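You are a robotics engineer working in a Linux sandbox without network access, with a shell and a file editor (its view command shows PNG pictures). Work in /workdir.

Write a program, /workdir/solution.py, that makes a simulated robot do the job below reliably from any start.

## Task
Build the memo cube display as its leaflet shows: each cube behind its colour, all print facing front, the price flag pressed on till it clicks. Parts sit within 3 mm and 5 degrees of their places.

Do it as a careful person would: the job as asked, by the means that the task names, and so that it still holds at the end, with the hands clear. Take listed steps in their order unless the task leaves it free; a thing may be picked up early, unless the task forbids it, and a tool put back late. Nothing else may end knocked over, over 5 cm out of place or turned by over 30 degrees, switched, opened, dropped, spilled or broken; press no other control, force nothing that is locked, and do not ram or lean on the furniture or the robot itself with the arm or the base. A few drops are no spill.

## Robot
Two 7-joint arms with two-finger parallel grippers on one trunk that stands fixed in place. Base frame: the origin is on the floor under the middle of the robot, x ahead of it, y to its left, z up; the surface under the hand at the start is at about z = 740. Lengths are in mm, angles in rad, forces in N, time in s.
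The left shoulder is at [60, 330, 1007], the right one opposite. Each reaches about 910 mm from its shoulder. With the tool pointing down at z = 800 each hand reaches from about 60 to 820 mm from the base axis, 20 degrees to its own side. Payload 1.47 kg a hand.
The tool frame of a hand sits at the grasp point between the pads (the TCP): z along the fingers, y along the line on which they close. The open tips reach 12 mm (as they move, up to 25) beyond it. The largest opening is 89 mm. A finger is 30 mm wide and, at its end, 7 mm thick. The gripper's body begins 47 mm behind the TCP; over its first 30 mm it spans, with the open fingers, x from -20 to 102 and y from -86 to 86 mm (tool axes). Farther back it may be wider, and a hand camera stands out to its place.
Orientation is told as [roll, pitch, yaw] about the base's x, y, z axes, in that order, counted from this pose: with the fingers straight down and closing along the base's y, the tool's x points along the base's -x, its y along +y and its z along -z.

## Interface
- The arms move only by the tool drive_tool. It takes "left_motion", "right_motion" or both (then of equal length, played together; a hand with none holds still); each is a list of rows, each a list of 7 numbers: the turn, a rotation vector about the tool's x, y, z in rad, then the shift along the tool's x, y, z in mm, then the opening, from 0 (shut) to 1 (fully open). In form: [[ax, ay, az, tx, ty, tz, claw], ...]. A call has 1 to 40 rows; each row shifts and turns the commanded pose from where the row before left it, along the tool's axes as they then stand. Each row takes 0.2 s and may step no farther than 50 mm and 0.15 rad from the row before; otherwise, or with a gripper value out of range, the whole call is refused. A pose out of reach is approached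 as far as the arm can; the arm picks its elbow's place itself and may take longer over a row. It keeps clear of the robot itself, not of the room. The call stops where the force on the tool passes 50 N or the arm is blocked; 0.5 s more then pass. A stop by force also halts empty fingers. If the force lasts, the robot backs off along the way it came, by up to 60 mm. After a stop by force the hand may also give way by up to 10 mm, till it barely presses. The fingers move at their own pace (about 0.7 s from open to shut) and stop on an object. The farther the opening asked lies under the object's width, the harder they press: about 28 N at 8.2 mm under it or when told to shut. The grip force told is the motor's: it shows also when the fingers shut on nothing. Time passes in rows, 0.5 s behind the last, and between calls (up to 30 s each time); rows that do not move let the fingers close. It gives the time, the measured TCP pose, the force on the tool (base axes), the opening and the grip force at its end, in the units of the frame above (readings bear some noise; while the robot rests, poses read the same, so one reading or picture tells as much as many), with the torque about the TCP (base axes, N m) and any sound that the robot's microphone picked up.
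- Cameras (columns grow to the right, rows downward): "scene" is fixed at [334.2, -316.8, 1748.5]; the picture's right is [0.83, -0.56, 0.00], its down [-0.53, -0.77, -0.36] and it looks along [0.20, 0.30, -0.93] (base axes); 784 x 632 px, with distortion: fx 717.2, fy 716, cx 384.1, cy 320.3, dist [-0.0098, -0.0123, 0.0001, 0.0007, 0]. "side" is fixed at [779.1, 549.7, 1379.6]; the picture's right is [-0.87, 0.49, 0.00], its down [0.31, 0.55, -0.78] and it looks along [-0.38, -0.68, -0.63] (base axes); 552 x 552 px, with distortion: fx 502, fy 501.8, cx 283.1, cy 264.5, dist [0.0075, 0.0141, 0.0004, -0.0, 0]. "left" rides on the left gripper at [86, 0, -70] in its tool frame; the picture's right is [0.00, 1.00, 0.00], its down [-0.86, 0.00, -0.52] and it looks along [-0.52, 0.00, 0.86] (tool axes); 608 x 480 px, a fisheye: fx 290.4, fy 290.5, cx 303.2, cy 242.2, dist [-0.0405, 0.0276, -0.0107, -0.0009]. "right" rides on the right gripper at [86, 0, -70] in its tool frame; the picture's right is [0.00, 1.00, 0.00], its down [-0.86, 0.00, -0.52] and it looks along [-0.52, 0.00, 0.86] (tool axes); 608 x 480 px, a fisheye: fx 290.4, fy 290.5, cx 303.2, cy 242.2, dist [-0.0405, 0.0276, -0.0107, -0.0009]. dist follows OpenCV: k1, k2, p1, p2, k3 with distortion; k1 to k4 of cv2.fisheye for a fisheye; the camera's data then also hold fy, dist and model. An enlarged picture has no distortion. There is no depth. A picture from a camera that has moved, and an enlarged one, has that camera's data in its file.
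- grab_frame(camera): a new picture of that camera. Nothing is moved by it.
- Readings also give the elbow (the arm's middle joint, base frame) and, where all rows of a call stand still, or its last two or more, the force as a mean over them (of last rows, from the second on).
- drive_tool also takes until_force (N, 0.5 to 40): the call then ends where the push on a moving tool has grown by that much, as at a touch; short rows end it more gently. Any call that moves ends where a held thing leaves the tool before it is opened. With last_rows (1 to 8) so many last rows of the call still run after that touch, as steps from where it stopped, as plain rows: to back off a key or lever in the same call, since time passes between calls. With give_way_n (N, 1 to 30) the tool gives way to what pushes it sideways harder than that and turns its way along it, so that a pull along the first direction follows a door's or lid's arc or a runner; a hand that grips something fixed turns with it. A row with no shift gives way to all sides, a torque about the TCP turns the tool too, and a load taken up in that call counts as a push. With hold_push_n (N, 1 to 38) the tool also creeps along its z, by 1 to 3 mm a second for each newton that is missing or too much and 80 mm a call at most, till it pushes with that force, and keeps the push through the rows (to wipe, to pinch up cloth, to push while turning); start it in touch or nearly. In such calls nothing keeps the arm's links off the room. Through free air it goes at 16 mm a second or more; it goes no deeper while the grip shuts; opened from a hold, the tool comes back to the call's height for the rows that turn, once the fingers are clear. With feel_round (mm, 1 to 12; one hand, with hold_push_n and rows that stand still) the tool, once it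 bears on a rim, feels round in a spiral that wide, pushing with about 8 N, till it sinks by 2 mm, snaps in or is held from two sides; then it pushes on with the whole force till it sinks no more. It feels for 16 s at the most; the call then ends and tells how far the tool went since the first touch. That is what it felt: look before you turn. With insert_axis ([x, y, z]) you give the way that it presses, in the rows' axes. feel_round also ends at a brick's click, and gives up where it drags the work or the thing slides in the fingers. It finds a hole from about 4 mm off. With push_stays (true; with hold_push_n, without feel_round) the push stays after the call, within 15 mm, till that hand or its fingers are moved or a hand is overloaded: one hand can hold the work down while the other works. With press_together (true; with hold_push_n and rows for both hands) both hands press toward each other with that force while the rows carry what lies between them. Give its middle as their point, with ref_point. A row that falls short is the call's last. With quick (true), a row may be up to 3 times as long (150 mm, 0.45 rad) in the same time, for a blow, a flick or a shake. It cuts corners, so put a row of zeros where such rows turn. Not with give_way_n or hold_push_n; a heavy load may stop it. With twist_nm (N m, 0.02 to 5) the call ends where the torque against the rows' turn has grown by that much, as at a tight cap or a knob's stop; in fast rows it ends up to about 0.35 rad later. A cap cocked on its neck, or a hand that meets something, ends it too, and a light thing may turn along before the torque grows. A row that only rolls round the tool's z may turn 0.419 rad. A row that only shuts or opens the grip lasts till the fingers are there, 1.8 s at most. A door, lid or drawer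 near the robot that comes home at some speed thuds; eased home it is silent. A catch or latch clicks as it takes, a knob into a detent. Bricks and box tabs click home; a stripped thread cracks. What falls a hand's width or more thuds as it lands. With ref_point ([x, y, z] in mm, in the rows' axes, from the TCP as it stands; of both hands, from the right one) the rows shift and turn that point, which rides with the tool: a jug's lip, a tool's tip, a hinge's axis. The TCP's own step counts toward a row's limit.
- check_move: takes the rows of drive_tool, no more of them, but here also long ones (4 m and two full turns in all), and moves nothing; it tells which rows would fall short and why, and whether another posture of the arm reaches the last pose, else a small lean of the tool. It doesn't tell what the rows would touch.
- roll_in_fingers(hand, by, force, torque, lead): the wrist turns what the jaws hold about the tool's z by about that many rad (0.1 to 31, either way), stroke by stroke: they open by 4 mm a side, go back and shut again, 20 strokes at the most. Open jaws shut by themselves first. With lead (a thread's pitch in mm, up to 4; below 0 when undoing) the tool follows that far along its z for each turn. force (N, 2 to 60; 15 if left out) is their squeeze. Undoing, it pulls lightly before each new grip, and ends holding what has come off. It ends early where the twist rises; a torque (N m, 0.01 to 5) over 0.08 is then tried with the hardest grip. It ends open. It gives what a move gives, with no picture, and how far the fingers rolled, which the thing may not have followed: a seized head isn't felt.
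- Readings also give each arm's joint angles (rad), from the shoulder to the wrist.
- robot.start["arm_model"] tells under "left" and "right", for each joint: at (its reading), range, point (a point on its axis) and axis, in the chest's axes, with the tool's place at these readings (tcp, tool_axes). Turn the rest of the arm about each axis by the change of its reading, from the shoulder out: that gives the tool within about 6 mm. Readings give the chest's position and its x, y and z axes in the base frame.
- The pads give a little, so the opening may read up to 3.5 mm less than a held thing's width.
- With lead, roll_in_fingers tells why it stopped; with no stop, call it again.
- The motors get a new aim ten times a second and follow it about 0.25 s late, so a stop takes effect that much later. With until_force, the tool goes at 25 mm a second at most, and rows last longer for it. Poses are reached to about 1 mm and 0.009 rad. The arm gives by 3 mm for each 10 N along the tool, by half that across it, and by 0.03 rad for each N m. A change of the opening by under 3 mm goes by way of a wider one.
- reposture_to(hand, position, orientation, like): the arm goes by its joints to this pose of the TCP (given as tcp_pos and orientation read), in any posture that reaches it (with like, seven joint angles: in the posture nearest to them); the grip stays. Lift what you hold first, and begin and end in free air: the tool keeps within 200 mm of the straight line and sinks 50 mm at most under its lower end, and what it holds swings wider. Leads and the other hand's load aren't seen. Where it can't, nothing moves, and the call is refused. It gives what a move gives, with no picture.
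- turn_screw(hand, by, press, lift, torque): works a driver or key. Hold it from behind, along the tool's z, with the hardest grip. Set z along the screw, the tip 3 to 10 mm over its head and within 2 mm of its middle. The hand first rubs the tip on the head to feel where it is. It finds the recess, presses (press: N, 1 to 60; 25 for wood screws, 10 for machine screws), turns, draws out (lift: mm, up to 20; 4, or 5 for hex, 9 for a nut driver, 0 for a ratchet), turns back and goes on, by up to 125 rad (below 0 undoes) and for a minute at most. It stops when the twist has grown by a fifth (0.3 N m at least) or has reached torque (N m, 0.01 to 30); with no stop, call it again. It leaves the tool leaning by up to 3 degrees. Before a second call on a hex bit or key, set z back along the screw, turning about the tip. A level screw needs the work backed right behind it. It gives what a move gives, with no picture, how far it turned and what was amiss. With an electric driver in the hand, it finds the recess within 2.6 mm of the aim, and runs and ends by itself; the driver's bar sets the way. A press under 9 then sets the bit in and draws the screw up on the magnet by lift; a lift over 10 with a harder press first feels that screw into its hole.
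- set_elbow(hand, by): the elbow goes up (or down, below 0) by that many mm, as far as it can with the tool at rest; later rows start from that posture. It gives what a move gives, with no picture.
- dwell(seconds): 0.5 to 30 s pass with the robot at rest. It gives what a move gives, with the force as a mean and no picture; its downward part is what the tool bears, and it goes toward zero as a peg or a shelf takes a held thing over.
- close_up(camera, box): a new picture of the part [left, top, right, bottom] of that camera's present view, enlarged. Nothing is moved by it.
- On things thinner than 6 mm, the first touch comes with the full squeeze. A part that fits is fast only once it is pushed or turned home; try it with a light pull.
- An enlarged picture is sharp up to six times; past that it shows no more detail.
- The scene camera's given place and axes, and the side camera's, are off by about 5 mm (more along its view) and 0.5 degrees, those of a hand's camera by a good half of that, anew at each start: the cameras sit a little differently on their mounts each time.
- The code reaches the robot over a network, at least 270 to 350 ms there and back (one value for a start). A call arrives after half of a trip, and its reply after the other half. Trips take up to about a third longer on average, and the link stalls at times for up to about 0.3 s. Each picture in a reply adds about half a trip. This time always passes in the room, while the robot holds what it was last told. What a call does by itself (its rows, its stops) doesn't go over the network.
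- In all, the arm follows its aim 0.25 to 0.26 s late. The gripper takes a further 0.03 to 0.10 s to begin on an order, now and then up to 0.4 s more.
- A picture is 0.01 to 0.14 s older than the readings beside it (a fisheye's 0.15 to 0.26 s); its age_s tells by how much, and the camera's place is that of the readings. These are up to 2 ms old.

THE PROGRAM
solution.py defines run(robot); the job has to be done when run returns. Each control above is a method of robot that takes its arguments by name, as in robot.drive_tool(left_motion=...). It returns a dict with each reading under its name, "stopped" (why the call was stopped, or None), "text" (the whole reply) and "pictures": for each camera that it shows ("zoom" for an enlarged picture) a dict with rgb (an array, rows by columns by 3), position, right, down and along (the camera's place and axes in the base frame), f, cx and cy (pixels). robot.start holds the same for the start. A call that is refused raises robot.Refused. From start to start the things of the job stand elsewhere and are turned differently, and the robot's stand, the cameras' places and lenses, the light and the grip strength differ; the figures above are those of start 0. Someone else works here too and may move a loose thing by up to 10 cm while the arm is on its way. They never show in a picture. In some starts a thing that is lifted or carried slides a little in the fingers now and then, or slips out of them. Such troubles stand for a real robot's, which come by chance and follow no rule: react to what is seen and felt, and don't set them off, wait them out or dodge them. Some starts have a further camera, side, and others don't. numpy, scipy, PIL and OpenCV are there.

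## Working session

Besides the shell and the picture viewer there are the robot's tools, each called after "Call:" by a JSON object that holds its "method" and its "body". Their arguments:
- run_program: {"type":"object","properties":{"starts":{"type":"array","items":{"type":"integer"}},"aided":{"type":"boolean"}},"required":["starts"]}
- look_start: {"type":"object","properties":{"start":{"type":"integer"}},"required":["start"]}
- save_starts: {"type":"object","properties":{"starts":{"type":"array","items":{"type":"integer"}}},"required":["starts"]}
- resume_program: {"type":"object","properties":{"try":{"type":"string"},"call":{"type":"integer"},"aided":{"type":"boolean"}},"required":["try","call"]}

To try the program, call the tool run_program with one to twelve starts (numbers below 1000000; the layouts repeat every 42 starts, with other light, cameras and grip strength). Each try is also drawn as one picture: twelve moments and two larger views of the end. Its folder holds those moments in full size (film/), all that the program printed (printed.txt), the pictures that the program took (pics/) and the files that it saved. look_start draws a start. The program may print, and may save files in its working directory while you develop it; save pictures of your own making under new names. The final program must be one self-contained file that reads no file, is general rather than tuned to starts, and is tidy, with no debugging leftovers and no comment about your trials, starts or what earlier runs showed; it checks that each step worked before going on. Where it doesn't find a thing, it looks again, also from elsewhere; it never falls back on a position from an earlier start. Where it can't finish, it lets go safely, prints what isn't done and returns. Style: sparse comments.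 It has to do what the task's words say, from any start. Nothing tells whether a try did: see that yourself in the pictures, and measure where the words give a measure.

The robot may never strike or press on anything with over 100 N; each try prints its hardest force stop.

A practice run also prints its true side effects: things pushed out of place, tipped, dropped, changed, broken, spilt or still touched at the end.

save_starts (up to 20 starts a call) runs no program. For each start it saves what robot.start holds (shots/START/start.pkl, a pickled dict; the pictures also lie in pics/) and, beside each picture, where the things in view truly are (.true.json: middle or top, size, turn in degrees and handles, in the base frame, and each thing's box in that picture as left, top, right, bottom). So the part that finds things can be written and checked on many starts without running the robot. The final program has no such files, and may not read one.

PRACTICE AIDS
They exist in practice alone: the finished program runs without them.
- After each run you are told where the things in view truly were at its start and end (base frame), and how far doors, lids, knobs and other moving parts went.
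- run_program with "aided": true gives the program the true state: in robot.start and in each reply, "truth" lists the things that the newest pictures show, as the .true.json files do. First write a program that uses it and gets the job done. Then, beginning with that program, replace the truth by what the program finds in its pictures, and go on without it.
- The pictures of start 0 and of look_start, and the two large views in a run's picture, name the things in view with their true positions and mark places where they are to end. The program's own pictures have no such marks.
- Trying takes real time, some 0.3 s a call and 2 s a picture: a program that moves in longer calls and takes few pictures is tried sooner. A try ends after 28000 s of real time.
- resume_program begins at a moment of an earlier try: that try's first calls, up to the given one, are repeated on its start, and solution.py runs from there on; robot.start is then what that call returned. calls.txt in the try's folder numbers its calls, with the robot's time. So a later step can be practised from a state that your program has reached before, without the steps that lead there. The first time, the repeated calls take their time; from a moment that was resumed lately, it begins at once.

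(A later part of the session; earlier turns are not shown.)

```bash
cd /workdir && cat src/40_rig.py src/50_ways.py
```

```text
# ---------------------------------------------------------------- the robot

DOWN = np.diag([-1.0, 1.0, -1.0, 1.0])
OPEN, HIGH, CAMERA_AT = 89.0, 945.0, (86.2, 0.0, -70.0)


class Trouble(Exception):
    """A step did not work."""


class Hopeless(Trouble):
    """Another try would not help."""


class Astray(Trouble):
    """A part has ended up somewhere near a spot."""

    def __init__(self, text, spot):
        super().__init__(text)
        self.spot = spot


def tool_at(at, yaw=0.0, lean=0.0):
    """The tool pointing down, its camera looking toward `yaw` and raised by `lean`."""
    return shift(*at) @ turn(z=yaw) @ turn(y=-lean) @ DOWN


def heading(tool):
    return np.arctan2(-tool[0, 1], tool[1, 1])


def raised(T, by):
    return shift(z=by) @ T


def at_least(T, height):
    return raised(T, max(0.0, height - T[2, 3]))


class Rig:
    """The robot's readings, cameras and arms."""

    def __init__(self, robot):
        self.robot, self.readings, self.snaps = robot, dict(robot.start), 0
        self.cameras = {name: Camera(name, picture) for name, picture in robot.start['pictures'].items()}
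        self.arms = {side: Arm(self, side) for side in ('left', 'right')}

    def call(self, name, **arguments):
        try:
            reply = getattr(self.robot, name)(**arguments)
        except self.robot.Refused as refusal:
            raise Trouble(f'{name} was refused: {refusal}')
        self.readings.update(reply)
        self.snaps += any(line.startswith('heard') and 'snap' in line for line in reply['text'].splitlines())
        dbg('  sound', sound(self)) if sound(self) else None
        return reply

    def view(self, picture, camera):
        view = View(picture, self.cameras[camera])
        if camera in self.arms:
            view.stated[:3, 3] += self.arms[camera].camera_bias
        for arm in self.arms.values():
            own = arm.side == camera
            shape = (fingers_shape if own else hand_shape)(round(arm.width))
            view.blockers.append((shape, arm.pose, 1.0 if own else 3.0))
        return view

    def preview(self, camera, tool=None):
        """A view with no picture: what the camera has in sight, a hand's from that pose of its tool."""
        view = View(self.cameras[camera].lens, self.cameras[camera])
        if camera in self.arms:
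            arm = self.arms[camera]
            tool = arm.pose if tool is None else tool
            view.stated, view.blockers = tool @ arm.camera, [(fingers_shape(round(arm.opening)), tool, 4.0)]
        return view

    def look(self, camera):
        return self.view(self.call('grab_frame', camera=camera)['pictures'][camera], camera)

    def zoom(self, camera, points, margin=12.0):
        """An enlarged picture that holds these points, as far as the camera shows them."""
        blank = self.preview(camera)
        size, reach = np.array([blank.width, blank.height]), 0.78 * blank.focal[0] if camera in self.arms else np.inf
        pixels = np.clip(np.clip(blank.project(points), size / 2 - reach, size / 2 + reach), 0, size)
        half = np.ptp(pixels, axis=0) / 2 + margin * blank.scale(np.mean(points, axis=0))
        half = np.minimum(np.maximum(half, max(half.max() * 0.6, size[0] / 12)), size / 2)
        middle = np.clip((pixels.min(0) + pixels.max(0)) / 2, half, size - half)
        part = [int(v) for v in (*(middle - half), *(middle + half))]
        return self.view(self.call('close_up', camera=camera, box=part)['pictures']['zoom'], camera)


class Arm:
    """One arm; the biases make its readings, its camera's and those of the other arm agree."""

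    def __init__(self, rig, side):
        self.rig, self.side, self.bias, self.camera_bias = rig, side, np.zeros(3), np.zeros(3)
        self.sign = 1 if side == 'left' else -1
        self.shoulder = np.array(rig.readings['chest position']) + rig.readings['arm_model'][side]['point'][0]
        self.camera = inv(self.pose) @ View(rig.cameras[side].lens, None).stated
        self.camera[:3, 3] = CAMERA_AT
        self.aim, self.opening, self.load, self.held, self.span = self.pose, OPEN, None, None, 0.0
        self.home = tool_at((300, self.sign * 520, 1080), self.sign * 1.2)

    def reading(self, name):
        return np.array(self.rig.readings[f'{self.side}_{name}'], float)

    @property
    def pose(self):
        T = shift(*self.reading('tcp_pos') + self.bias)
        T[:3, :3] = Rotation.from_euler('xyz', self.reading('orientation')).as_matrix()
        return T @ DOWN

    @property
    def width(self):
        return float(np.clip(self.reading('width'), 0, OPEN))

    @property
    def carried(self):
        return self.pose @ self.held

    def rebias(self, by):
        self.bias, self.camera_bias, self.aim = self.bias + by, self.camera_bias + by, shift(*by) @ self.aim

    def wrist(self, tool):
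        return apply(tool, (0, 0, -247)) - self.shoulder

    def spare_reach(self, tool):
        wrist = self.wrist(tool)
        return 645 - np.hypot(norm(wrist[:2]) - 76 * max(-tool[2, 2], 0), wrist[2])

    def within_reach(self, tool):
        """The pose, drawn toward the shoulder as far as it has to be."""
        while self.spare_reach(tool) < 12:
            tool = shift(*unit(self.wrist(tool)[:2]) * -4) @ tool
        return tool

    def last_joint(self, tool):
        """Where the last joint would stand with the tool there, and the tool's turn on the way."""
        now = self.reading('joint angles')[6]
        forearm = self.wrist(self.aim) + self.shoulder - self.reading('elbow')
        bearings = [np.arctan2(v[1], v[0]) for v in (forearm, self.wrist(tool))]
        swing = wrap(bearings[1] - bearings[0])
        joint = wrap(now + self.sign * (heading(tool) - heading(self.aim) - swing) + 0.1) - 0.1
        return joint, self.sign * (joint - now) + swing

    def strain(self, tool):
        return 12 * max(0, abs(self.last_joint(tool)[0]) - 2.75) + max(0, 25 - self.spare_reach(tool)) / 5

    def drive(self, poses, **options):
        """One call through these poses, a row each; tells why it was stopped, if it was."""
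        rows, start, last = [], self.aim, self.aim
        for T in poses:
            step, last = inv(last) @ T, T
            rows.append([float(v) for v in (*rotvec(step), *step[:3, 3], np.clip(self.opening / OPEN, 0, 1))])
        stopped = self.rig.call('drive_tool', **{f'{self.side}_motion': rows}, **options)['stopped']
        if stopped and 'until_force' in options:
            way = (last - self.aim)[:3, 3]
            last = between(self.aim, last, way @ (self.pose - self.aim)[:3, 3] / (way @ way))
        elif stopped or 'hold_push_n' in options:
            last = self.pose
        distance, angle = apart(last, self.pose)
        self.aim = self.pose if distance > 5 + 0.8 * norm(self.reading('ft_force')) or angle > 0.05 else last
        self.check_hold(start)
        return stopped

    def check_hold(self, start):
        if self.load and self.width < self.span - 2 - self.span / 15:
            name, self.load, back = self.load.name, None, (start - self.pose)[:3, 3]
            dbg('LOST', name, self.pose[:3, 3].round(), self.width, tail(self.rig))
            raise Astray(f'the {name} slipped out of the fingers', self.pose[:3, 3] + unit(back) * min(norm(back), 60))

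    def reposture(self, goal, like):
        """Goes to the goal by the joints, in the posture nearest to `like`."""
        start, angles = self.aim, Rotation.from_matrix((goal @ DOWN)[:3, :3]).as_euler('xyz')
        self.rig.call('reposture_to', hand=self.side, position=(goal[:3, 3] - self.bias).tolist(),
                      orientation=angles.tolist(), like=like.tolist())
        self.aim = self.pose
        dbg('reposture', self.side, apart(goal, self.pose), self.reading('joint angles'), self.reading('elbow'), tail(self.rig))
        self.check_hold(start)

    @staticmethod
    def path(start, goal, step, spin=None):
        """Even steps from start to goal; spin is the turn about the vertical on the way."""
        if spin is None:
            spin = wrap(heading(goal) - heading(start))
        rest = rotvec(inv(turn(z=spin) @ start) @ goal)
        way = goal[:3, 3] - start[:3, 3]
        count = max(1, int(np.ceil(max(norm(way) / step, (abs(spin) + norm(rest)) / 0.14))))
        poses = [turn(z=spin * t) @ start @ turn(*(rest * t)) for t in np.arange(1, count + 1) / count]
        for i, T in enumerate(poses):
            T[:3, 3] = start[:3, 3] + way * (i + 1) / count
        return poses

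    def follow(self, poses, **options):
        """Drives through the poses; tells whether the tool got to the last."""
        for i in range(0, len(poses), 40):
            if self.drive(poses[i:i + 40], **options):
                return False
        distance, angle = apart(poses[-1], self.pose)
        return distance < 10 and angle < 0.05

    def line(self, goal, step=30.0, **options):
        return self.follow(self.path(self.aim, goal, step), **options)

    def feel(self, goal, step, leeway=3.0):
        """Goes to the goal so slowly that a touch can stop it; tells whether one did, within the leeway."""
        touched = not self.line(goal, step, until_force=4)
        if touched and apart(goal, self.pose)[0] > leeway:
            raise Trouble(f'the {self.side} hand met something')
        return touched

    def travel(self, goal, height=HIGH):
        """Goes up to that height, over to the goal and down; wide turns are made away from the table's back."""
        for attempt in range(4):
            if self.aim[2, 3] > HIGH - 80:
                self.raise_elbow()
            joint, spin = self.last_joint(goal)
            if attempt == 2 and abs(joint) > 2.6:
                spin -= self.sign * np.sign(joint) * 2 * PI
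            stops = [at_least(T, height) for T in (self.aim, self.aim, goal, goal)]
            if abs(spin) > 0.6:
                stops[1:3] = [shift(x=min(0, 540 - T[0, 3])) @ T for T in stops[1:3]]
            poses, last = [], self.aim
            for i, T in enumerate([*map(self.within_reach, stops), goal]):
                if max(apart(last, T)) > 0.01 or i == 2:
                    poses += self.path(last, T, 45.0, spin if i == 2 else None)
                    last = T
            if self.follow(poses + [goal]):
                dbg('  at', self.side[0], goal[:3, 3].round(), round(joint, 2), self.reading('joint angles'), quiet=True)
                return
            dbg('travel short', self.side, goal[:3, 3].round(), apart(goal, self.pose), round(joint, 2), self.reading('joint angles'), self.rig.readings['stopped'])
            if self.rig.readings['stopped']:
                break
        raise Trouble(f'the {self.side} hand did not get to {goal[:3, 3].round()}')

    def park(self):
        if apart(self.pose, self.home)[0] > 20:
            self.travel(self.home, HIGH + 40)

    def raise_elbow(self):
        """Brings the elbow back over the line from the shoulder to the wrist."""
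        aside = unit(np.cross(self.wrist(self.aim), UP)) @ (self.reading('elbow') - self.shoulder)
        if abs(aside) > 70:
            with contextlib.suppress(Trouble):
                self.rig.call('set_elbow', hand=self.side, by=300.0)
                self.aim = self.pose
                dbg('  elbow', round(aside), self.reading('joint angles'), quiet=True)

    def settle(self, goal, points):
        """Moves to the goal so that these points (tool frame) stand over their places."""
        self.follow(self.path(self.aim, goal, 15.0) + [goal])
        for gain in (0.8, 0.5, 0.3):
            want, now = apply(goal, points).mean(0), apply(self.pose, points).mean(0)
            twist = rotvec(goal @ inv(self.pose))
            dbg('  settle', (want - now).round(2), (twist * 1000).round(1), quiet=True)
            if norm(want - now) < 0.8 and norm(twist) < 0.009 or norm(self.reading('ft_force')) > 8:
                break
            self.line(pose(now + gain * (want - now), gain * twist) @ shift(*-now) @ self.aim)

    def grip(self, opening):
        self.opening = opening
        self.drive([self.aim])

    def watching(self, point, yaw, slope, distance):
        """The tool pose whose camera looks at the point, toward `yaw` and down by `slope`."""
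        tool = tool_at((0, 0, 0), yaw, np.arctan2(self.camera[2, 2], -self.camera[0, 2]) - slope)
        tool[:3, 3] = point - apply(tool @ self.camera, (0, 0, distance))
        return tool


# ---------------------------------------------------------------- ways to hold and to fit the parts

PARTS = (*CUBES.values(), HEADER, FLAG, FENCE, DIVIDER)
SEATS = {FENCE: shift(0, FENCE_Y, FLOOR), HEADER: shift(0, HEADER_Y, FLOOR),
         FLAG: shift(TAB_X, HEADER_Y, FLOOR + HEADER_TOP)}
STANDING = (10, 10, 1, 0.5, 0.5, 10)
LEANING = (10, 10, 1, 4, 0.5, 10)
SWEEP = list(grid((420, 660), (-400, -170, 60, 290), [TABLE]).reshape(-1, 3))
# Where the watching hand's camera may stand: the slope of its sight, its distance and the tool's lean.
POSTS = ((0.45, 620, 0.5), (0.45, 620, 0.15), (0.55, 480, 0.45), (0.55, 480, 0.0), (0.65, 400, 0.35), (0.65, 400, 0.0))

# A part goes in through gates, its leading end first. A gate gives how far the part keeps off the wall at that end,
# the heights of both ends over the seat (before it, after it, and under which it is passed), the force that ends
# a try, and two ways to try beside.
Gate = collections.namedtuple('Gate', 'inward before after passed force ways')
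ALONG, ACROSS, LEAD, TRAIL = np.array([(1, 0, 0), (0, 1, 1), (0, 1, 0.1), (0, 0, 1)])
GATES = {DIVIDER: [Gate(1.5, (29, 29), (21, 21), (24.5, 24.5), 3, (ACROSS, ALONG)),
                   Gate(0, (21, 21), (5, 5), (7.5, 7.5), 5, (ALONG, ACROSS)),
                   Gate(-0.3, (5, 5), (-4, -4), (2.2, 2.2), 4, (-ALONG, TRAIL))],
         FENCE: [Gate(0, (26, 36), (19, 29), (22, 34), 2, (LEAD, ALONG)),
                 Gate(0, (17, 27), (14, 18), (22, 22), 5, (TRAIL, ALONG))],
         HEADER: [Gate(2, (26, 32), (19, 25), (22, 29), 2.5, (ACROSS, ALONG)),
                  Gate(0, (19, 26), (12, 19), (17, 22), 2.5, (TRAIL, ALONG)),
                  Gate(0, (16, 16), (-6, -6), (2.2, 2.2), 8, (ACROSS, ALONG))],
         FLAG: [Gate(0, (13, 13), (2, 2), (6.5, 6.5), 3, (ACROSS, ALONG))],
         **{cube: [Gate(0, (32, 32), (26, 26), (28, 28), 4, (ALONG, TRAIL)),
                   Gate(0, (26, 26), (18, 18), (21, 21), 4, (ACROSS, TRAIL)),
                   Gate(0, (18, 18), (-7, -7), (2.2, 2.2), 8, (ALONG, ACROSS))] for cube in CUBES.values()}}
PECKS = [(0, 0), (0.8, 0), (-0.8, 0), (0, 0.8), (0, -0.8), (1.6, 0), (-1.6, 0), (0.8, 1), (-0.8, -1), (-0.8, 1), (0.8, -1)]


def is_cube(shape):
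    return shape in CUBES.values()


def rest_of(shape):
    return shift(z=TABLE + 6 * (shape in HOLDERS))


def stands(shape, T):
    return T[2, 2] > 0.99 and abs(T[2, 3] - rest_of(shape)[2, 3]) < 4


def holder(shape, T):
    return [(HOLDERS[shape], level(T))] if shape in HOLDERS and stands(shape, T) else []


def resting(shape, T, spot):
    """The pose in which a part lies on the table at the spot, with the side up that is uppermost in T."""
    top = max([*T[:3, :3].T, *-T[:3, :3].T], key=lambda axis: axis[2])
    T = turn(*unit(np.cross(top, UP)) * np.arccos(min(top[2], 1))) @ T
    return shift(*(spot - apply(T, shape.middle))[:2], TABLE - apply(T, shape.corners)[:, 2].min()) @ T


# A way to hold a part: the tool's pose in the part's frame, the width between the pads and the side that the hand comes from.
Grip = collections.namedtuple('Grip', 'cost hold width side')


def top_grips(shape):
    def grip(cost, x, z, yaw, lean=0.0):
        return Grip(cost, tool_at((x, 0, z), yaw, lean) @ shift(z=-fingertip(shape.thickness)), shape.thickness, UP)

    if is_cube(shape):
        return [grip(20 * abs(lean) + (z - 28) / 4, 0, z + 12 * abs(lean), yaw, lean)
                for yaw in (0, PI / 2, PI, -PI / 2) for lean in (0, -0.15, 0.15, -0.3, 0.3) for z in (28, 34, 39)]
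    if shape is FENCE:
        ends = [grip(5 - 2 * end + 10 * lean + abs(x - 99) / 4, end * x * np.cos(yaw), 13, yaw, -end * lean)
                for yaw in (0, PI) for end in (1, -1) for x in (99, 104, 109) for lean in (0.1, 0.2, 0.3, 0.4, 0.5)]
        return ends + [grip(0, x, 14, yaw) for x in BAYS[1:3] for yaw in (0, PI)]
    depth, aside = {DIVIDER: (14, 12), HEADER: (84, -30), FLAG: (20, 0)}[shape]
    return [grip(20 * abs(lean) + 10 * bool(x), x, depth + 16 * abs(lean), yaw, lean)
            for x in {0, aside} for yaw in (0, PI) for lean in (0, -0.15, 0.15, -0.3, 0.3, -0.45, 0.45)]


def side_grips(shape):
    """The grips for a part that lies on its side; a plate is taken by its edges."""
    def grip(cost, x, z, width, depth, yaw, roll=0.0):
        hold = tool_at((x, 0, z), yaw, PI / 2) @ turn(z=roll) @ shift(z=depth - fingertip(width))
        return Grip(cost, hold, width, -hold[:3, 2])

    faces, ends = (PI / 2, -PI / 2), (0, PI)
    if is_cube(shape):
        return [grip(-depth / 4, 0, 21, shape.thickness, depth, yaw) for yaw in faces + ends for depth in (0, -10)]
    if shape is FLAG:
        return [grip(0, 0, -1, 32, 6, yaw) for yaw in faces] + [grip(0, 0, -1, 18, 0, yaw) for yaw in ends]
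    if shape is HEADER:
        return [grip(0, TAB_X, HEADER_TOP + 17.5, 20, 1.5, yaw) for yaw in faces]
    if shape is FENCE:
        return [grip(abs(x) / 10, x, 12, 24, 1.5, yaw, roll) for x in (*BAYS, -110, 110) for yaw in faces for roll in faces]
    return ([grip(0, 0, 12, 70, 1.5, yaw) for yaw in faces]
            + [grip(5, -24, 16.5, 33, 1.5, yaw, np.sign(yaw) * PI / 2) for yaw in faces])


def measure(shape, T, views, others, span=6.0):
    """The pose of a part that stands near T, and the share of its edges that were found."""
    T = pose((*T[:2, 3], 0), (0, 0, yaw_of(T))) @ rest_of(shape)
    T = search(shape, T, views, (span, span, 0, 0, 0, min(100 * span / shape.radius, 15)), others + holder(shape, T))
    if shape in HOLDERS:
        T = search(shape, T, views, (shape.radius / 4, 2, 0, 8, 0, 0), others + holder(shape, T))
    return fit(shape, T, views, LEANING if shape in HOLDERS else STANDING, others + holder(shape, T))


def measure_fallen(shape, T, views, others):
    """The pose of a part that lies any way near T, and the share of its edges that were found."""
    centre = shape.skin.mean(0)

    def refine(T, reach):
        return fit(shape, T, views, (5, 5, 5, 10, 10, 10), others, T @ shift(*centre), reach)

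    T = refine(T, 4.0)[0]
    flips = [refine(T @ about(centre, turn(*PI * axis)), 3.0) for axis in np.eye(4, 3)]
    dbg('flips', [round(support, 2) for _, support in flips])
    T, support = max(flips, key=lambda found: found[1])
    if is_cube(shape):
        T = label_side(shape, T, views, others)
    return T if shape in (DIVIDER, HEADER) else facing(shape, T, views, others), support
```

```bash
cd /workdir && cat src/60_bench.py
```

```text
# ---------------------------------------------------------------- what is where

class Bench:
    """Finds the base and the parts, and keeps track of them."""

    def __init__(self, rig):
        self.rig, self.left, self.right = rig, rig.arms['left'], rig.arms['right']
        self.base, self.whole, self.placed, self.loose = None, BASE, [], []
        self.last_seen, self.drops = collections.defaultdict(list), collections.defaultdict(list)
        self.mistaken, self.space, self.order = [], None, None

    def other(self, arm):
        return self.left if arm is self.right else self.right

    def nearest(self, point):
        return self.left if point[1] > 30 else self.right

    def use(self, arm):
        self.other(arm).park()
        return arm

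    def overview(self):
        self.use(self.right).park()
        return self.rig.look('scene')

    def display(self):
        return [(BASE, self.base)] + [(shape, self.base @ seat) for shape, seat in self.placed]

    def known(self, but=None):
        return [thing for thing in self.display() + self.loose if thing[1] is not but]

    def note(self, shape, T):
        self.loose.append((shape, T))
        self.last_seen[shape].append(apply(T, shape.middle))

    def forget(self, T):
        self.loose = [thing for thing in self.loose if thing[1] is not T]

    def add(self, shape, seat):
        self.placed.append((shape, seat))
        pieces = BASE.pieces + [apply(seat, piece) for part, seat in self.placed for piece in part.pieces]
        self.whole = Shape('display', pieces, self.whole.colours + shape.colours, 3.0, 0.8)

    def calibrate(self, arm):
        """Fits the arm's camera to the base as seen from several sides; gives the base in this arm's readings."""
        camera, middle = self.rig.cameras[arm.side], apply(self.base, BASE.middle)
        bearing = np.arctan2(*(middle - arm.shoulder)[1::-1])
        views, drifts, T = [], [], self.base
        for yaw, slope, aside in ((0.7, 0.95, 0), (1.7, 1.4, -90), (1.7, 1.4, 90), (2.9, 1.15, 0), (4.1, 1.05, 0)):
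            tool = arm.watching(middle, bearing + arm.sign * yaw, slope, 290) @ shift(y=aside)
            arm.travel(arm.within_reach(at_least(shift(x=min(0, middle[0] + 70 - tool[0, 3])) @ tool, HIGH - 15)), HIGH - 15)
            views.append(self.rig.zoom(arm.side, apply(T, BASE.corners), 25))
            drifts.append(views[-1].stated[:3, 3] - apply(arm.pose, CAMERA_AT))
            if len(views) == 1:
                tries = [search(BASE, T @ turn(z=yaw), views, (25, 25, 0, 0, 0, 5)) for yaw in (0, PI)]
                T = max((fit(BASE, U, views, (9, 9, 5, 1, 1, 5), reach=4) for U in tries), key=lambda found: found[1])[0]
        for reach in (6, 1.5):
            T, support = fit(BASE, T, views, (20, 20, 5, 1, 1, 10), reach=reach, cameras=[camera])
        for view in views: dump(view, 'cal' + arm.side, BASE, T)
        dbg('cal', arm.side, T[:3, 3].round(1), np.degrees(rotvec(T)).round(2), round(support, 2), camera.mount[:3, 3].round(1))
        if support < 0.65:
            camera.mount = np.eye(4)
            raise Trouble('the base was not found')
        arm.camera_bias = arm.camera_bias - np.mean(drifts, axis=0)
        return shift(*-np.mean(drifts, axis=0)) @ T

    def prepare(self):
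        """Finds the base and brings all cameras and both arms to agree on it."""
        self.spot_base()
        for arm in (self.right, self.left):
            T = self.calibrate(self.use(arm))
            if arm is self.right:
                self.base = level(raised(T, TABLE - T[2, 3]))
            arm.rebias(self.base[:3, 3] - T[:3, 3])
        scene = self.overview()
        close = [self.rig.zoom('scene', apply(self.base, BASE.corners), 40)]
        seen = search(BASE, self.base, close, (28, 28, 0, 0, 0, 2))
        scene.camera.mount = inv(close[0].stated) @ self.base @ inv(seen) @ close[0].pose
        for reach in (4, 1.5):
            fit(BASE, self.base, close, [0] * 6, reach=reach, cameras=[scene.camera])
        dump(scene, 'scene')
        self.survey(scene, PARTS)

    def spot_base(self):
        """Looks for the base, with all that is in it, from above."""
        near = None if self.base is None else self.base[:3, 3]
        for _, T in locate(self.overview(), self.whole, shift(z=TABLE), near=near, radius=150.0)[:3]:
            view = [self.rig.zoom('scene', apply(T, BASE.corners), 30)]
            tries = [search(self.whole, T @ turn(z=yaw), view, (20, 20, 0, 0, 0, 8)) for yaw in (0, PI)]
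            T, support = max((fit(self.whole, U, view, STANDING, reach=3) for U in tries), key=lambda found: found[1])
            dbg('spot base', round(support, 2), err(self.rig, BASE, T))
            if support > 0.45:
                self.base = T
                return
        raise Trouble('the base was not found')

    def base_in(self, view, held, yaw_slack):
        """The base's pose in this view."""
        slack, best = (5, 5, 0.5, 0.3, 0.3, yaw_slack), (self.base, 0.0)
        for span in ((4, 4, 0, 0, 0, 2), (24, 24, 0, 0, 0, 10)):
            T = search(self.whole, self.base, [view], span, held)
            best = max(best, fit(self.whole, T, [view], slack, held), key=lambda found: found[1])
            if best[1] > 0.72:
                break
        T, support = fit(BASE, best[0], [view], (0.3, 0.3, 0.1, 0.05, 0.05, 0.3), self.display()[1:] + held, reach=1.0)
        dbg('base', view.camera.name, round(best[1], 2), round(support, 2), delta(self.base, T))
        dump(view, 'base', BASE, T)
        if best[1] < 0.6:
            raise Trouble('the base is not where it was')
        return T

    def missing(self, shape):
        return (3 if shape is DIVIDER else 1) - sum(other is shape for other, _ in self.placed + self.loose)

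    def taken(self, shape, T):
        """Whether a known thing already fills that place."""
        points = apply(T, shape.skin)
        return any(np.mean(other.depths(apply(inv(U), points)).min(1) < 5) > 0.3 for other, U in self.known())

    def survey(self, view, shapes, near=None, radius=140.0):
        """Notes the parts that this view shows and that a closer picture bears out."""
        for shape in filter(self.missing, shapes):
            found = locate(view, shape, rest_of(shape), self.known(), near, radius)
            if near is None:
                wrong = [spot for other, spot in self.mistaken if other is shape]
                found = [(score, T) for score, T in found if all(norm(T[:2, 3] - spot) > 40 for spot in wrong)]
            for score, T in found[:self.missing(shape) + 3]:
                if score > 0.35 and self.missing(shape) and not self.taken(shape, T):
                    close = self.rig.zoom(view.camera.name, apply(T, shape.corners), 20)
                    T, support = measure(shape, T, [close], self.known(), 10.0)
                    dbg('survey', view.camera.name, shape.name, round(score, 2), round(support, 2), err(self.rig, shape, T), quiet=True)
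                    dump(close, 'survey', shape, T)
                    if support > 0.45 and score + support > 1.2 and not self.taken(shape, T):
                        self.note(shape, T)

    def sightings(self, shape, drops_first):
        """Looks ever more widely for a part; yields its pose, or None, after each close look."""
        def noted():
            while guesses := [T for other, T in self.loose if other is shape]:
                yield self.inspect(shape, guesses[0])

        fallen = (self.hunt(shape, spot) for spot in self.drops[shape][:-4:-1])
        yield from itertools.chain(fallen if drops_first else (), noted(), fallen)
        self.survey(self.overview(), PARTS)
        yield from noted()
        hints = self.last_seen[shape][:-3:-1] + self.last_seen[HEADER][-1:] * (shape is FENCE)
        spots = hints + sorted(SWEEP, key=lambda spot: norm(spot - np.mean(hints or SWEEP, axis=0)))
        for spot in spots:
            arm = self.use(self.nearest(spot))
            arm.opening = 0.0
            with contextlib.suppress(Trouble):
                arm.travel(arm.within_reach(tool_at((spot[0] - 70, spot[1] + 90 * (shape is FENCE), HIGH + 40))))
            view = self.rig.look(arm.side)
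            dump(view, 'sweep')
            self.survey(view, [shape], spot, 200.0)
            yield from noted()
        for spot in spots:
            yield self.hunt(shape, spot)

    def find(self, shape, drops_first=False):
        T = next((T for T in self.sightings(shape, drops_first) if T is not None), None)
        if T is None:
            raise Hopeless(f'the {shape.name} was not found')
        return T

    def inspect(self, shape, guess):
        """Looks from two sides at a part that should stand there; gives its pose, facing the right way."""
        arm = self.use(self.nearest(guess[:3, 3]))
        self.forget(guess)
        height = HIGH + 60 * (shape is HEADER)
        tool = min((at_least(level(guess) @ grip.hold, height) for grip in top_grips(shape) if not grip.cost), key=arm.strain)
        views, wides, arm.opening = [], [], 0.0
        for side in (-1, 1):
            eye = apply(tool @ shift(y=150 * side), arm.camera[:3, 3])
            hidden = [other.hides(apply(inv(U) @ guess, shape.skin), apply(inv(U), eye)) for other, U in self.known()]
            arm.travel(arm.within_reach(tool @ shift(y=side * (150 if np.any(hidden, 0).mean() < 0.4 else 20))))
            wides.append(self.rig.look(arm.side))
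            views.append(self.rig.zoom(arm.side, apply(guess, shape.corners)))
        T, _ = measure(shape, guess, views, self.known())
        others = self.known() + holder(shape, T)
        T, support = fit(shape, facing(shape, T, views, others), views, LEANING, others)
        dbg('inspect', shape.name, round(support, 2), err(self.rig, shape, T))
        for view in views: dump(view, 'inspect', shape, T)
        if support < 0.45:
            self.mistaken.append((shape, guess[:2, 3]))
            return None
        if is_cube(shape) and label_ink(views, shape, T, others).max() < INK:
            return self.hunt(shape, T[:3, 3])
        if shape is FENCE:
            self.order = patch_colours(T, views, others) or self.order
        self.note(shape, T)
        for other, U in self.loose[:-1]:
            if norm(U[:2, 3] - T[:2, 3]) < 130:
                V, support = measure(other, U, wides, self.known(U))
                dbg('  neighbour', other.name, round(support, 2), err(self.rig, other, V))
                self.forget(U)
                self.loose += [(other, V)] * bool(support > 0.4)
        self.survey(wides[-1], [shape], T[:3, 3], 100.0)
        self.map_space(wides)
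        return T

    def map_space(self, views):
        holders = [block for other, U in self.loose for block in holder(other, U)]
        self.space = FreeSpace([*views, self.rig.look('scene')], self.known() + holders)

    def circle(self, spot, distance):
        """Takes a hand's camera round the spot; yields its name at each stop."""
        arm = self.use(self.nearest(spot))
        arm.opening, bearing = 0.0, np.arctan2(*(spot - arm.shoulder)[1::-1])
        for yaw in (0.6, 2.3, 4.0):
            tool = arm.watching(spot, bearing + arm.sign * yaw, 1.1, distance)
            tool = shift(*unit((spot - tool[:3, 3]) * (1, 1, 0)) * -25) @ tool
            beyond = apply(tool, [(0, 0, 0), CAMERA_AT])[:, 0].max() - 740
            with contextlib.suppress(Trouble):
                arm.travel(arm.within_reach(at_least(shift(x=-max(beyond, 0)) @ tool, HIGH)))
            yield arm.side

    def hunt(self, shape, spot):
        """Looks round a spot for a part that may lie any way; gives its pose."""
        spot, known = np.array([*spot[:2], TABLE + 15]), self.known()
        wides = [self.rig.look(camera) for camera in self.circle(spot, 360)]
        guesses = tumbled(wides, shape, spot, known)
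        for view in wides: dump(view, 'hunt', shape, guesses[0][1], known=known, spot=spot)
        for score, guess in guesses[:2]:
            dbg('hunt', shape.name, round(score, 2), err(self.rig, shape, guess), np.degrees(np.arccos(guess[2, 2])).round())
            if score < 0.35:
                break
            views = [self.rig.zoom(camera, apply(guess, shape.corners), 15)
                     for camera in self.circle(apply(guess, shape.middle), 230 + shape.radius / 2)]
            T, support = measure_fallen(shape, guess, views, known)
            dbg('hunted', round(support, 2), err(self.rig, shape, T), np.degrees(np.arccos(T[2, 2])).round())
            for view in views: dump(view, 'hunted', shape, T, known=known, guess=guess)
            if support > 0.5:
                self.note(shape, T)
                self.map_space(wides)
                return T
        return None

    def check(self, arm, shape, T, others):
        """Sees that the part is still at T; gives its pose afresh."""
        view, others = [self.rig.zoom(arm.side, apply(T, shape.corners))], others + holder(shape, T)
        frame = shift(*apply(T, shape.middle))
        U = search(shape, T, view, (3, 3, 0, 0, 0, 2), others, frame)
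        U, support = fit(shape, U, view, (2, 2, 0.3, 0.4, 0.4, 2), others, frame)
        dbg('check', round(support, 2), delta(T, U))
        dump(view[0], 'check', shape, U)
        if support < 0.45:
            raise Trouble(f'the {shape.name} has moved')
        return U

    def post(self, arm):
        """Brings the other hand to where its camera sees the face of the plate that the arm holds."""
        shape, T, watcher = arm.load, arm.carried, self.other(arm)
        options, spine = [], [(0, 0, 0), (0, 0, -120), (0, 0, -247)]
        limb = apply(arm.pose, [(0, 0, 0), CAMERA_AT, (0, 0, -120), (0, 0, -247)])
        limb = np.vstack([limb, (limb[3] + arm.shoulder) / 2 + 150 * UP])
        wanted, watcher.opening = np.vstack([apply(T, shape.points[::5]), apply(self.base, BASE.points[::20])]), OPEN
        for yaw, (slope, distance, lean) in itertools.product(np.arange(0, 2 * PI, PI / 12), POSTS):
            eye = T[:3, 3] - distance * apply(turn(z=yaw) @ turn(y=slope), (1, 0, 0))
            station = tool_at((0, 0, 0), yaw, lean)
            station = at_least(shift(*eye - apply(station, watcher.camera[:3, 3])) @ station, HIGH - 15)
            own = apply(station, spine)
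            gap = norm(np.linspace(own, apply(watcher.pose, spine), 8)[..., None, :] - limb).min()
            if (gap > 190 and watcher.spare_reach(station) > 20 and norm(watcher.wrist(station)) > 290
                    and own[:, 0].min() > 190 and own[:, 0].max() < 660 and watcher.sign * (own[2] - limb[3])[1] > 60):
                cost = 6 * np.cos(yaw - yaw_of(T)) ** 2 + max(0, 280 - gap) / 50 + distance / 400
                unseen = 1 - self.rig.preview(watcher.side, station).sees(wanted).mean()
                options.append((cost + 8 * unseen + watcher.strain(station), station))
        for cost, station in sorted(options, key=lambda option: option[0])[:3]:
            dbg('post', round(cost, 1), station[:3, 3].round(), round(heading(station), 2), len(options))
            with contextlib.suppress(Trouble):
                watcher.travel(station)
                return watcher
        dbg('NO POST')
        return None

    def views_of_base(self, arm, watcher, shape, T):
        """Measures the base afresh; gives pictures of it and of the part at T that agree on its place."""
        points = np.vstack([apply(self.base, BASE.corners), apply(T, shape.corners)])
        views = [self.rig.zoom(arm.side, points)]
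        self.base = self.base_in(views[0], [(shape, T)], 3)
        if watcher:
            view = self.rig.zoom(watcher.side, points, 18)
            with contextlib.suppress(Trouble):
                view.stated = self.base @ inv(self.base_in(view, [(shape, T)], 1)) @ view.stated
                views.append(view)
        return views
```

```bash
cd /workdir && cat src/70_job.py
```

```text
# ---------------------------------------------------------------- handling the parts

class Hands(Bench):
    """Picks parts up, turns them upright and sets them down."""

    def __init__(self, rig):
        super().__init__(rig)
        self.origins, self.snaps = {}, 0

    def crowding(self, tool, width, things, unknown=True):
        """A penalty for how near the hand comes to the other things."""
        hand = hand_shape(round(width))
        points = apply(tool, np.vstack([hand.skin, hand.points[::2]]))
        away, least = points[:, 2] - TABLE + 5, 9.0
        for shape, T in things:
            local = apply(inv(T), points)
            near = ((local > shape.low - 9) & (local < shape.high + 9)).all(1)
            if near.any():
                away[near] = np.minimum(away[near], shape.depths(local[near]).min(1) + 1)
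                least = min(least, hand.depths(apply(inv(tool) @ T, shape.points)).min())
        low = points[points[:, 2] < 900]
        doubt = np.clip(7 - self.space.room(low), 0, 9) if unknown and len(low) else 0
        return (np.sum(np.clip(9 - away, 0, 9) ** 3 / 400 + 3 * (away < 0.5)) + np.sum(doubt ** 3 / 600)
                + 40 * np.clip(2 - least, 0, 4))

    def choose(self, shape, T, goal=None, giver=None):
        """The best way to take the part from T, or from the giver, (and to the goal): its cost, the arm and the grip."""
        arms, things, options = (self.left, self.right), self.known(T), []
        if giver:
            arms, things = [self.other(giver)], [(hand_shape(round(giver.width)), giver.pose)]
        for arm, grip in itertools.product(arms, top_grips(shape) + side_grips(shape)):
            direct = grip.side is UP and goal is not None
            tools = [T @ grip.hold] + ([goal @ grip.hold] if direct else [])
            slant = np.arccos(np.clip([(T[:3, :3] @ grip.side)[2], -tools[0][2, 2]], -1, 1))
            if slant.max() > 0.95 or direct and abs(grip.hold[1, 1]) < 0.9:
                continue
            if min(arm.spare_reach(raised(tool, 50)) for tool in tools) > 3:
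                cost = grip.cost + sum(map(arm.strain, tools)) + (arm is not self.nearest(T[:3, 3])) + 20 * slant[0] ** 2
                cost += self.crowding(tools[0], grip.width + 10, things)
                if direct:
                    cost += self.crowding(raised(tools[1], 20 * (shape is FENCE)), grip.width + 8, self.display()[1:], False)
                options.append((cost, arm, grip))
        options.sort(key=lambda option: option[0])
        dbg('options', [(round(c, 1), a.side[0], g.hold[:3, 3].round().tolist(), g.width) for c, a, g in options[:3]])
        return options[0] if options else (np.inf, None, None)

    def take(self, arm, shape, T, grip, others):
        """Comes to the part from the grip's side and shuts the fingers on it."""
        if arm is None:
            raise Trouble(f'no hand can take the {shape.name}')
        arm.opening, edges = grip.width + 10, grip.side is not UP and shape in HOLDERS
        arm.travel(arm.within_reach(shift(*T[:3, :3] @ grip.side * 85) @ T @ grip.hold))
        T = self.check(arm, shape, T, others)
        T = level(T) if stands(shape, T) and shape not in HOLDERS else T
        tool, out = T @ grip.hold, T[:3, :3] @ grip.side
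        over = shift(*out * (((shape.corners - grip.hold[:3, 3]) @ grip.side).max() + 36)) @ tool
        arm.feel(over, 5.0)
        arm.settle(over, [(0, 0, 20)])
        # The tips go forward as the fingers shut; at a plate's edges they are to end on what it lies on.
        advance = fingertip(grip.width) - fingertip(arm.opening)
        way = out @ (tool - arm.pose)[:3, 3] - (advance + 2) * edges
        if arm.feel(shift(*out * way) @ arm.aim, 1.5 if edges else 3.0, 3.0 + 3 * edges):
            dbg('touched', delta(tool, arm.pose), arm.reading('ft_force'))
            arm.line(shift(*out * (advance - 0.5 * edges)) @ arm.aim)
        self.check(arm, shape, T, others)
        arm.grip(max(0.0, grip.width - 12))
        dbg('grip', arm.width, arm.reading('grasp_force'), arm.reading('ft_force'), delta(tool, arm.pose))
        if abs(arm.width - grip.width + 0.3) > 1.5 + grip.width / 20:
            arm.grip(grip.width + 10)
            raise Trouble(f'the {shape.name} is not in the fingers')
        arm.load, arm.held, arm.span = shape, inv(grip.hold), grip.width
        arm.held[[0, 2], 3] = (inv(arm.pose) @ T)[[0, 2], 3]

    def pick(self, arm, shape, T, grip):
        self.forget(T)
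        if stands(shape, T):
            self.origins[shape] = T
        self.take(arm and self.use(arm), shape, T, grip, self.known())
        arm.line(shift(*T[:3, :3] @ grip.side * 25) @ arm.aim, 5.0)

    def hand_over(self, giver, goal):
        """Turns upright what one hand holds from the side and takes it from above with the other; gives that hand."""
        shape, hold = giver.load, inv(giver.held)
        start = tool_at((450, giver.sign * 120, 1060), heading(giver.aim))
        giver.travel(start, start[2, 3])
        posture, shown = giver.reading('joint angles'), turn(z=-giver.sign * PI / 2 - np.arctan2(*hold[1::-1, 2])) @ hold
        shown[:3, 3] = 450, 0, 1040
        giver.reposture(shown, posture)
        try:
            T = giver.carried
            _, taker, grip = self.choose(shape, T, goal, giver)
            if taker is None:
                raise Trouble(f'the {shape.name} cannot be handed over')
            views, taker.opening = [], 0.0
            for aside in (130, 0):
                taker.travel(shift(0, -giver.sign * aside, 85) @ T @ grip.hold)
                views.append(self.rig.zoom(taker.side, apply(T, shape.corners), 20))
            frame = T @ shift(*apply(hold, (0, 0, 20)))
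            for span in ((8, 8, 8, 0, 0, 0), (0, 0, 0, 15, 8, 8), (4, 4, 4, 0, 0, 0)):
                T = search(shape, T, views, span, frame=frame)
            T, support = fit(shape, T, views, (3, 3, 3, 4, 4, 4), frame=frame)
            dbg('shown', round(support, 2), delta(giver.carried, T), err(self.rig, shape, T))
            for view in views: dump(view, 'shown', shape, T)
            self.take(taker, shape, T, grip, [])
            giver.load = None
            giver.grip(giver.span + 12)
            giver.line(giver.aim @ shift(z=-90), 15.0)
        finally:
            clear = raised(self.other(giver).aim, 70)
            self.other(giver).travel(shift(y=giver.sign * min(0, -200 - giver.sign * clear[1, 3])) @ clear, clear[2, 3])
            giver.reposture(start, posture)
        return self.use(taker)

    def release(self, arm):
        arm.load = None
        arm.grip(arm.span + 8)
        arm.line(raised(arm.aim, 70), 20.0)

    def free_spot(self, shape, T, hold):
        """A place on the table with room for the part and for the hand that holds it so."""
        spots = grid(range(330, 640, 15), range(-330, 330, 15), [TABLE]).reshape(-1, 3)
        room = np.minimum(FreeSpace([self.rig.look('scene')], []).room(spots), shape.radius + 45)
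        tools = [raised(resting(shape, T, spot) @ hold, 60) for spot in spots]
        reach = np.array([min(arm.spare_reach(tool) for arm in (self.left, self.right)) for tool in tools])
        return spots[np.argmax(room + np.minimum(reach, 30) - norm(spots - self.base[:3, 3]) / 50)]

    def set_down(self, arm, T):
        """Lowers what the arm holds to T, till it touches, and lets go."""
        self.carry(arm, raised(T, 25))
        arm.line(raised(arm.aim, -32), 2.0, until_force=4)
        self.release(arm)

    def put_away(self, arm):
        """Frees the hand: an upright part goes back to where it stood, any other onto the table."""
        shape, T = arm.load, arm.carried
        if T[2, 2] > 0.9 and shape in self.origins:
            T = self.origins[shape]
        else:
            T = resting(shape, T, self.free_spot(shape, T, inv(arm.held)))
        self.drops[shape].append(apply(T, shape.middle))
        self.set_down(self.use(arm), T)

    def carry(self, arm, goal):
        """Takes the held part to the goal, just over what stands on the way."""
        shape, start, floor = arm.load, arm.aim @ arm.held, TABLE + 75
        stops = np.array([(min(T[0, 3], x), T[1, 3], floor) for T in (start, goal) for x in (540, np.inf)])
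        way = np.linspace(stops[:, None], stops, 8).reshape(-1, 3)
        for other, T in self.known():
            skin = apply(T, other.skin)
            if norm(skin[:, None, :2] - way[:, :2]).min() < shape.radius + 30:
                floor = max(floor, skin[:, 2].max() + 14)
        if self.space.room(way).min() < 30:
            floor = max(floor, TABLE + 140)
        dbg('carry', round(floor))
        tool = goal @ inv(arm.held)
        hanging = tool[2, 3] - apply(goal, shape.corners)[:, 2].min()
        arm.travel(arm.within_reach(tool), 0 if apart(start, goal)[0] < 70 else floor + hanging)

    def relay(self, shape, T):
        """Stands a cube on a free spot, label up, from which it can be taken to its bay."""
        _, arm, grip = self.choose(shape, T)
        self.overview()
        spot = self.free_spot(shape, T, grip.hold if arm else DOWN)
        dbg('relay', spot)
        self.pick(arm, shape, T, grip)
        if grip.side is not UP:
            arm = self.hand_over(arm, None)
        T = resting(shape, arm.carried, spot)
        self.set_down(arm, T)
        self.note(shape, T)


# ---------------------------------------------------------------- the job

class Job(Hands):
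    def sight(self, arm, watcher):
        """Measures the base and how the part lies in the hand now; gives the views of the base."""
        shape, T, others, slack = arm.load, arm.carried, self.display(), np.full(6, 0.01)
        of_base = self.views_of_base(arm, watcher, shape, T)
        frame, views = T @ shift(*apply(inv(arm.held), (0, 0, 15))), [] if shape is FLAG else of_base[1:]
        if shape is FLAG:
            slack[::2] = 0.15, 4, 1
        elif views or is_cube(shape):
            slack[::2] = 4
        if shape is not HEADER:
            slack[1::2] = 1, 0.5, 1
            views = [self.rig.zoom(arm.side, apply(T, shape.corners), 8), *views]
            T = search(shape, T, views[:1], (0, 1.4, 0, 0, 0, 0.7), frame=frame)
        slid = T
        for span in ((12, 0, 12, 0, 14, 0), (3, 0, 3, 0, 3, 0)):
            slid = search(shape, slid, views[-1:], np.multiply(span, slack > 0.2), others, frame, shape is HEADER)
        T, support = max((fit(shape, U, views, slack, others, frame) for U in (T, slid)), key=lambda found: found[1])
        dbg('in hand', round(support, 2), delta(arm.carried, T), err(self.rig, shape, T))
        for view in views: dump(view, 'held', shape, T)
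        arm.held = inv(arm.pose) @ T
        return of_base

    def insert(self, arm, goal):
        """Takes the part through its gates, lifting it and trying beside where it meets a rim."""
        shape, held = arm.load, arm.held
        side, half = -1 if shape is DIVIDER else np.sign(held[0, 0]), shape.high[0]
        ends = np.array([(side * half, 0, 0), (-side * half, 0, 0)])

        def tool(inward, lead_y, trail_y, lead_z, trail_z):
            slant = np.array([0, trail_z - lead_z, lead_y - trail_y]) * side / (2 * half)
            return goal @ pose((-side * inward, (lead_y + trail_y) / 2, (lead_z + trail_z) / 2), slant) @ inv(held)

        first = tool(GATES[shape][0].inward, 0, 0, *np.add(GATES[shape][0].before, 2))
        arm.settle(first, apply(held, ends[:1]))
        fix, offset, clear = arm.aim @ inv(first), np.zeros(3), 0.0
        for gate in GATES[shape]:
            for steps in PECKS:
                aside = offset + np.dot(steps, gate.ways)
                start, end = (fix @ tool(aside[0] + gate.inward, *aside[1:], *z) for z in (gate.before, gate.after))
                start = at_least(start, clear)
                arm.follow([at_least(arm.aim, start[2, 3]), start, start])
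                count = int(np.subtract(gate.before, gate.after).max() / (2 if gate.before[0] > 15 > gate.after[1] else 1))
                stopped = arm.drive([between(start, end, (i + 1) / count) for i in range(count)], until_force=gate.force)
                heights = apply(inv(goal) @ arm.carried, ends)[:, 2]
                dbg('  peck', steps, (apply(inv(goal) @ arm.carried, ends) - ends).round(1).tolist(), bool(stopped), arm.reading('ft_force') @ goal[:3, :3], arm.reading('ft_torque') @ goal[:3, :3])
                free = not stopped and arm.reading('ft_force')[2] < 2
                if free and heights.max() < -3:
                    raise Trouble(f'the {shape.name} met no seat')
                if free and gate.after[0] > 0 or (heights < gate.passed).all():
                    offset, clear = aside, 0.0
                    break
                clear = arm.pose[2, 3] + 2
            else:
                raise Trouble(f'the {shape.name} did not go in')

    def click(self, arm, goal, force):
        """Presses the flag on, holding it over its place against the arm's give, till it snaps."""
        place = arm.pose
        for _ in range(16):
            if self.rig.snaps > self.snaps or arm.reading('ft_force')[2] > force:
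                break
            arm.line(shift(*(place - arm.pose)[:2, 3], -2.5) @ arm.aim)
            dbg('  click', (inv(goal) @ arm.carried)[:3, 3].round(1), (arm.aim - arm.pose)[:3, 3].round(1), arm.reading('ft_force') @ goal[:3, :3])
            if (inv(goal) @ arm.carried)[2, 3] < -5 and arm.reading('ft_force')[2] < 3:
                raise Trouble('the price flag missed the tab')
        arm.line(raised(place, arm.pose[2, 3] - place[2, 3]))

    def board_in(self, views, shape, others=()):
        """The pose of the header board, which may lean in its slot."""
        board, others = self.base @ SEATS[HEADER], [thing for thing in self.display() if thing[0] is not HEADER] + list(others)
        tries = [search(shape, board, views, (2, 0, 0, 5, 0, 0), others)] + [board @ turn(lean) for lean in (-0.035, 0, 0.035)]
        T, support = max((fit(shape, T, views, (1, 0.5, 0.5, 4, 0.3, 0.5), others) for T in tries), key=lambda found: found[1])
        dbg('board', round(support, 2), delta(board, T))
        for view in views: dump(view, 'board', HEADER, T)
        return T

    def straighten(self, arm, watcher):
        """Lets go of the flag with the board upright, and takes hold again while it leans."""
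        lean = 0.0
        for attempt in range(4):
            tool = self.base @ shift(y=-lean) @ SEATS[FLAG] @ inv(arm.held)
            if attempt:
                arm.opening = 26.0
                arm.line(raised(tool, 60))
                arm.feel(raised(tool, 8), 4.0)
                arm.grip(0.0)
            arm.settle(raised(tool, arm.pose[2, 3] - tool[2, 3]), [(0, 0, 0)])
            self.release(arm)
            board = self.board_in(self.views_of_base(arm, watcher, FLAG, self.base @ SEATS[FLAG]), SIGN)
            off = apply(inv(self.base) @ board, (0, 0, HEADER_TOP + 32))[1] - HEADER_Y
            dbg('lean', round(off, 1))
            if abs(off) < 1.8:
                break
            lean += 0.7 * np.sign(off)

    def press(self, arm, point, yaw):
        """Presses on a spot with the shut fingers; tells how far above it they stopped."""
        tool = min((tool_at(point, yaw + d) @ shift(z=-fingertip(0)) for d in (0, PI)), key=arm.strain)
        arm.opening = 0.0
        arm.travel(raised(tool, 32), tool[2, 3] + 60)
        arm.line(raised(tool, -3), 2.0, until_force=8)
        over = arm.pose[2, 3] - tool[2, 3]
        dbg('press', round(over, 1), arm.reading('ft_force'))
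        arm.line(raised(arm.aim, 60))
        return over

    def fit_fence(self, arm, watcher, views):
        T = facing(FENCE, arm.carried, views[1:] or views, self.display())
        self.order = patch_colours(T, views[1:] or views, self.display()) or self.order
        if watcher and apart(T, arm.carried)[1] > 1:
            arm.held = inv(arm.pose) @ T
            raise Trouble('the fence faces the wrong way')
        self.insert(arm, self.base @ SEATS[FENCE])
        self.sight(arm, watcher)
        ends = apply(inv(self.base @ SEATS[FENCE]) @ arm.carried, [(-113, 0, 0), (113, 0, 0)])
        dbg('ends', ends.round(1).tolist())
        if ends[:, 2].max() > 22.5:
            raise Trouble('the fence rests on a wall')

    def fit_flag(self, arm, views):
        goal = self.board_in(views, HEADER, [(FLAG, arm.carried)]) @ shift(TAB_X, 0, HEADER_TOP)
        self.snaps = self.rig.snaps
        self.insert(arm, goal)
        for force in (30, 40):
            self.click(arm, goal, force)
            if self.rig.snaps > self.snaps:
                return
        if (inv(goal) @ arm.carried)[2, 3] > 2:
            raise Trouble('the price flag did not click')
        print('the price flag is down on its tab, but no click was heard')

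    def carry_in(self, arm, seat):
        """Brings the held part over its seat, measures both and fits it in; gives the hand that watched."""
        shape, watcher = arm.load, None
        above = seat @ shift(z=GATES[shape][0].before[0] + (40 if shape is FENCE else 24))
        for _ in range(6):
            try:
                if watcher and apart(arm.carried, self.base @ above)[1] > 1:
                    watcher = watcher.park()
                self.carry(arm, self.base @ above)
                watcher = watcher or (None if is_cube(shape) else self.post(arm))
                try:
                    views = self.sight(arm, watcher)
                except Trouble:
                    watcher = None
                    self.spot_base()
                    raise
                if shape is FENCE:
                    self.fit_fence(arm, watcher, views)
                elif shape is FLAG:
                    self.fit_flag(arm, views)
                else:
                    self.insert(arm, self.base @ seat)
                return watcher
            except Trouble as trouble:
                if not arm.load:
                    raise
                print(trouble)
                dbg('TROUBLE', trouble)
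        raise Trouble(f'the {shape.name} is put back')

    def seated(self, shape, seat, T):
        distance, angle = apart(self.base @ seat @ shift(*shape.middle), T @ shift(*shape.middle))
        return distance < 3.2 and angle < 0.07

    def mount(self, shape, seat, drops_first):
        """Finds a part, fits it into its seat and sees that it sits there."""
        dbg('====', shape.name, round(self.rig.readings['time_s']))
        T = self.find(shape, drops_first)
        if shape is not FLAG and self.seated(shape, seat, T):
            return self.forget(T)
        cost, arm, grip = self.choose(shape, T, self.base @ seat)
        if is_cube(shape) and (cost > 30 or grip.side is not UP):
            self.relay(shape, T)
            T = self.find(shape)
            cost, arm, grip = self.choose(shape, T, self.base @ seat)
        self.pick(arm, shape, T, grip)
        if grip.side is not UP:
            arm = self.hand_over(arm, self.base @ seat)
        watcher = self.carry_in(arm, seat)
        if shape is FLAG:
            return self.straighten(arm, watcher)
        self.release(arm)
        if shape is FENCE:
            self.press(arm, apply(self.base @ seat, (BAYS[1], 0, 24)), yaw_of(self.base))
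        views = self.views_of_base(arm, watcher, shape, self.base @ seat)
        tries = self.base @ seat, search(shape, self.base @ seat, views, (0, 0, 8, 4, 4, 0), self.display())
        T, support = max((fit(shape, U, views, (1, 1, 3, 3, 3, 1), self.display()) for U in tries), key=lambda found: found[1])
        dbg('placed', round(support, 2), delta(self.base @ seat, T), err(self.rig, shape, T))
        for view in views: dump(view, 'after', shape, T)
        if support < 0.5 or not self.seated(shape, seat, T):
            raise Astray(f'the {shape.name} does not sit right', apply(T, shape.middle))

    def read_fence(self):
        """Looks at the mounted fence from the front for the order of its colours."""
        T = self.base @ SEATS[FENCE]
        for aside, arm in itertools.product((0, 0.5, -0.5), (self.left, self.right)):
            tool = arm.watching(T[:3, 3], yaw_of(T) + PI / 2 + aside, 1.0, 280)
            with contextlib.suppress(Trouble):
                self.use(arm).travel(arm.within_reach(at_least(tool, HIGH - 15)))
                self.order = patch_colours(T, [self.rig.zoom(arm.side, apply(T, FENCE.corners))], self.display()[:-1])
            if self.order:
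                return
        raise Trouble('the colours on the fence were not read')

    def recover(self):
        """Frees and parks both hands."""
        self.loose = [thing for thing in self.loose if stands(*thing)]
        for arm in (self.left, self.right):
            with contextlib.suppress(Trouble):
                arm.line(at_least(arm.aim, HIGH - 40), 20.0)
        for arm in (self.left, self.right):
            with contextlib.suppress(Trouble):
                if arm.load:
                    self.put_away(arm)
        for arm in (self.left, self.right, self.left):
            with contextlib.suppress(Trouble):
                arm.park()

    def step(self, shape, seat):
        for attempt in range(7):
            try:
                self.mount(shape, seat, drops_first=attempt % 2 == 1)
                return self.add(shape, seat)
            except Trouble as trouble:
                print(trouble)
                dbg('TROUBLE', trouble)
                if isinstance(trouble, Astray):
                    self.drops[shape].append(trouble.spot)
                self.recover()
                if isinstance(trouble, Hopeless):
                    break
        raise Trouble(f'the {shape.name} is not in place')

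    def build(self):
        self.prepare()
        for x in (-PITCH, 0, PITCH):
            self.step(DIVIDER, pose((x, np.mean(SLOT_Y), SLOT_FLOOR), (0, 0, -PI / 2)))
        self.step(FENCE, SEATS[FENCE])
        if self.order is None:
            self.read_fence()
        for colour, x in zip(self.order, BAYS):
            self.step(CUBES[colour], shift(x, (FENCE_Y + 1.5 + BACK_Y) / 2, FLOOR))
        self.step(HEADER, SEATS[HEADER])
        self.step(FLAG, SEATS[FLAG])
        self.overview()


def run(robot):
    job = Job(Rig(robot))
    try:
        job.build()
    except Trouble as trouble:
        print('not finished:', trouble)
```

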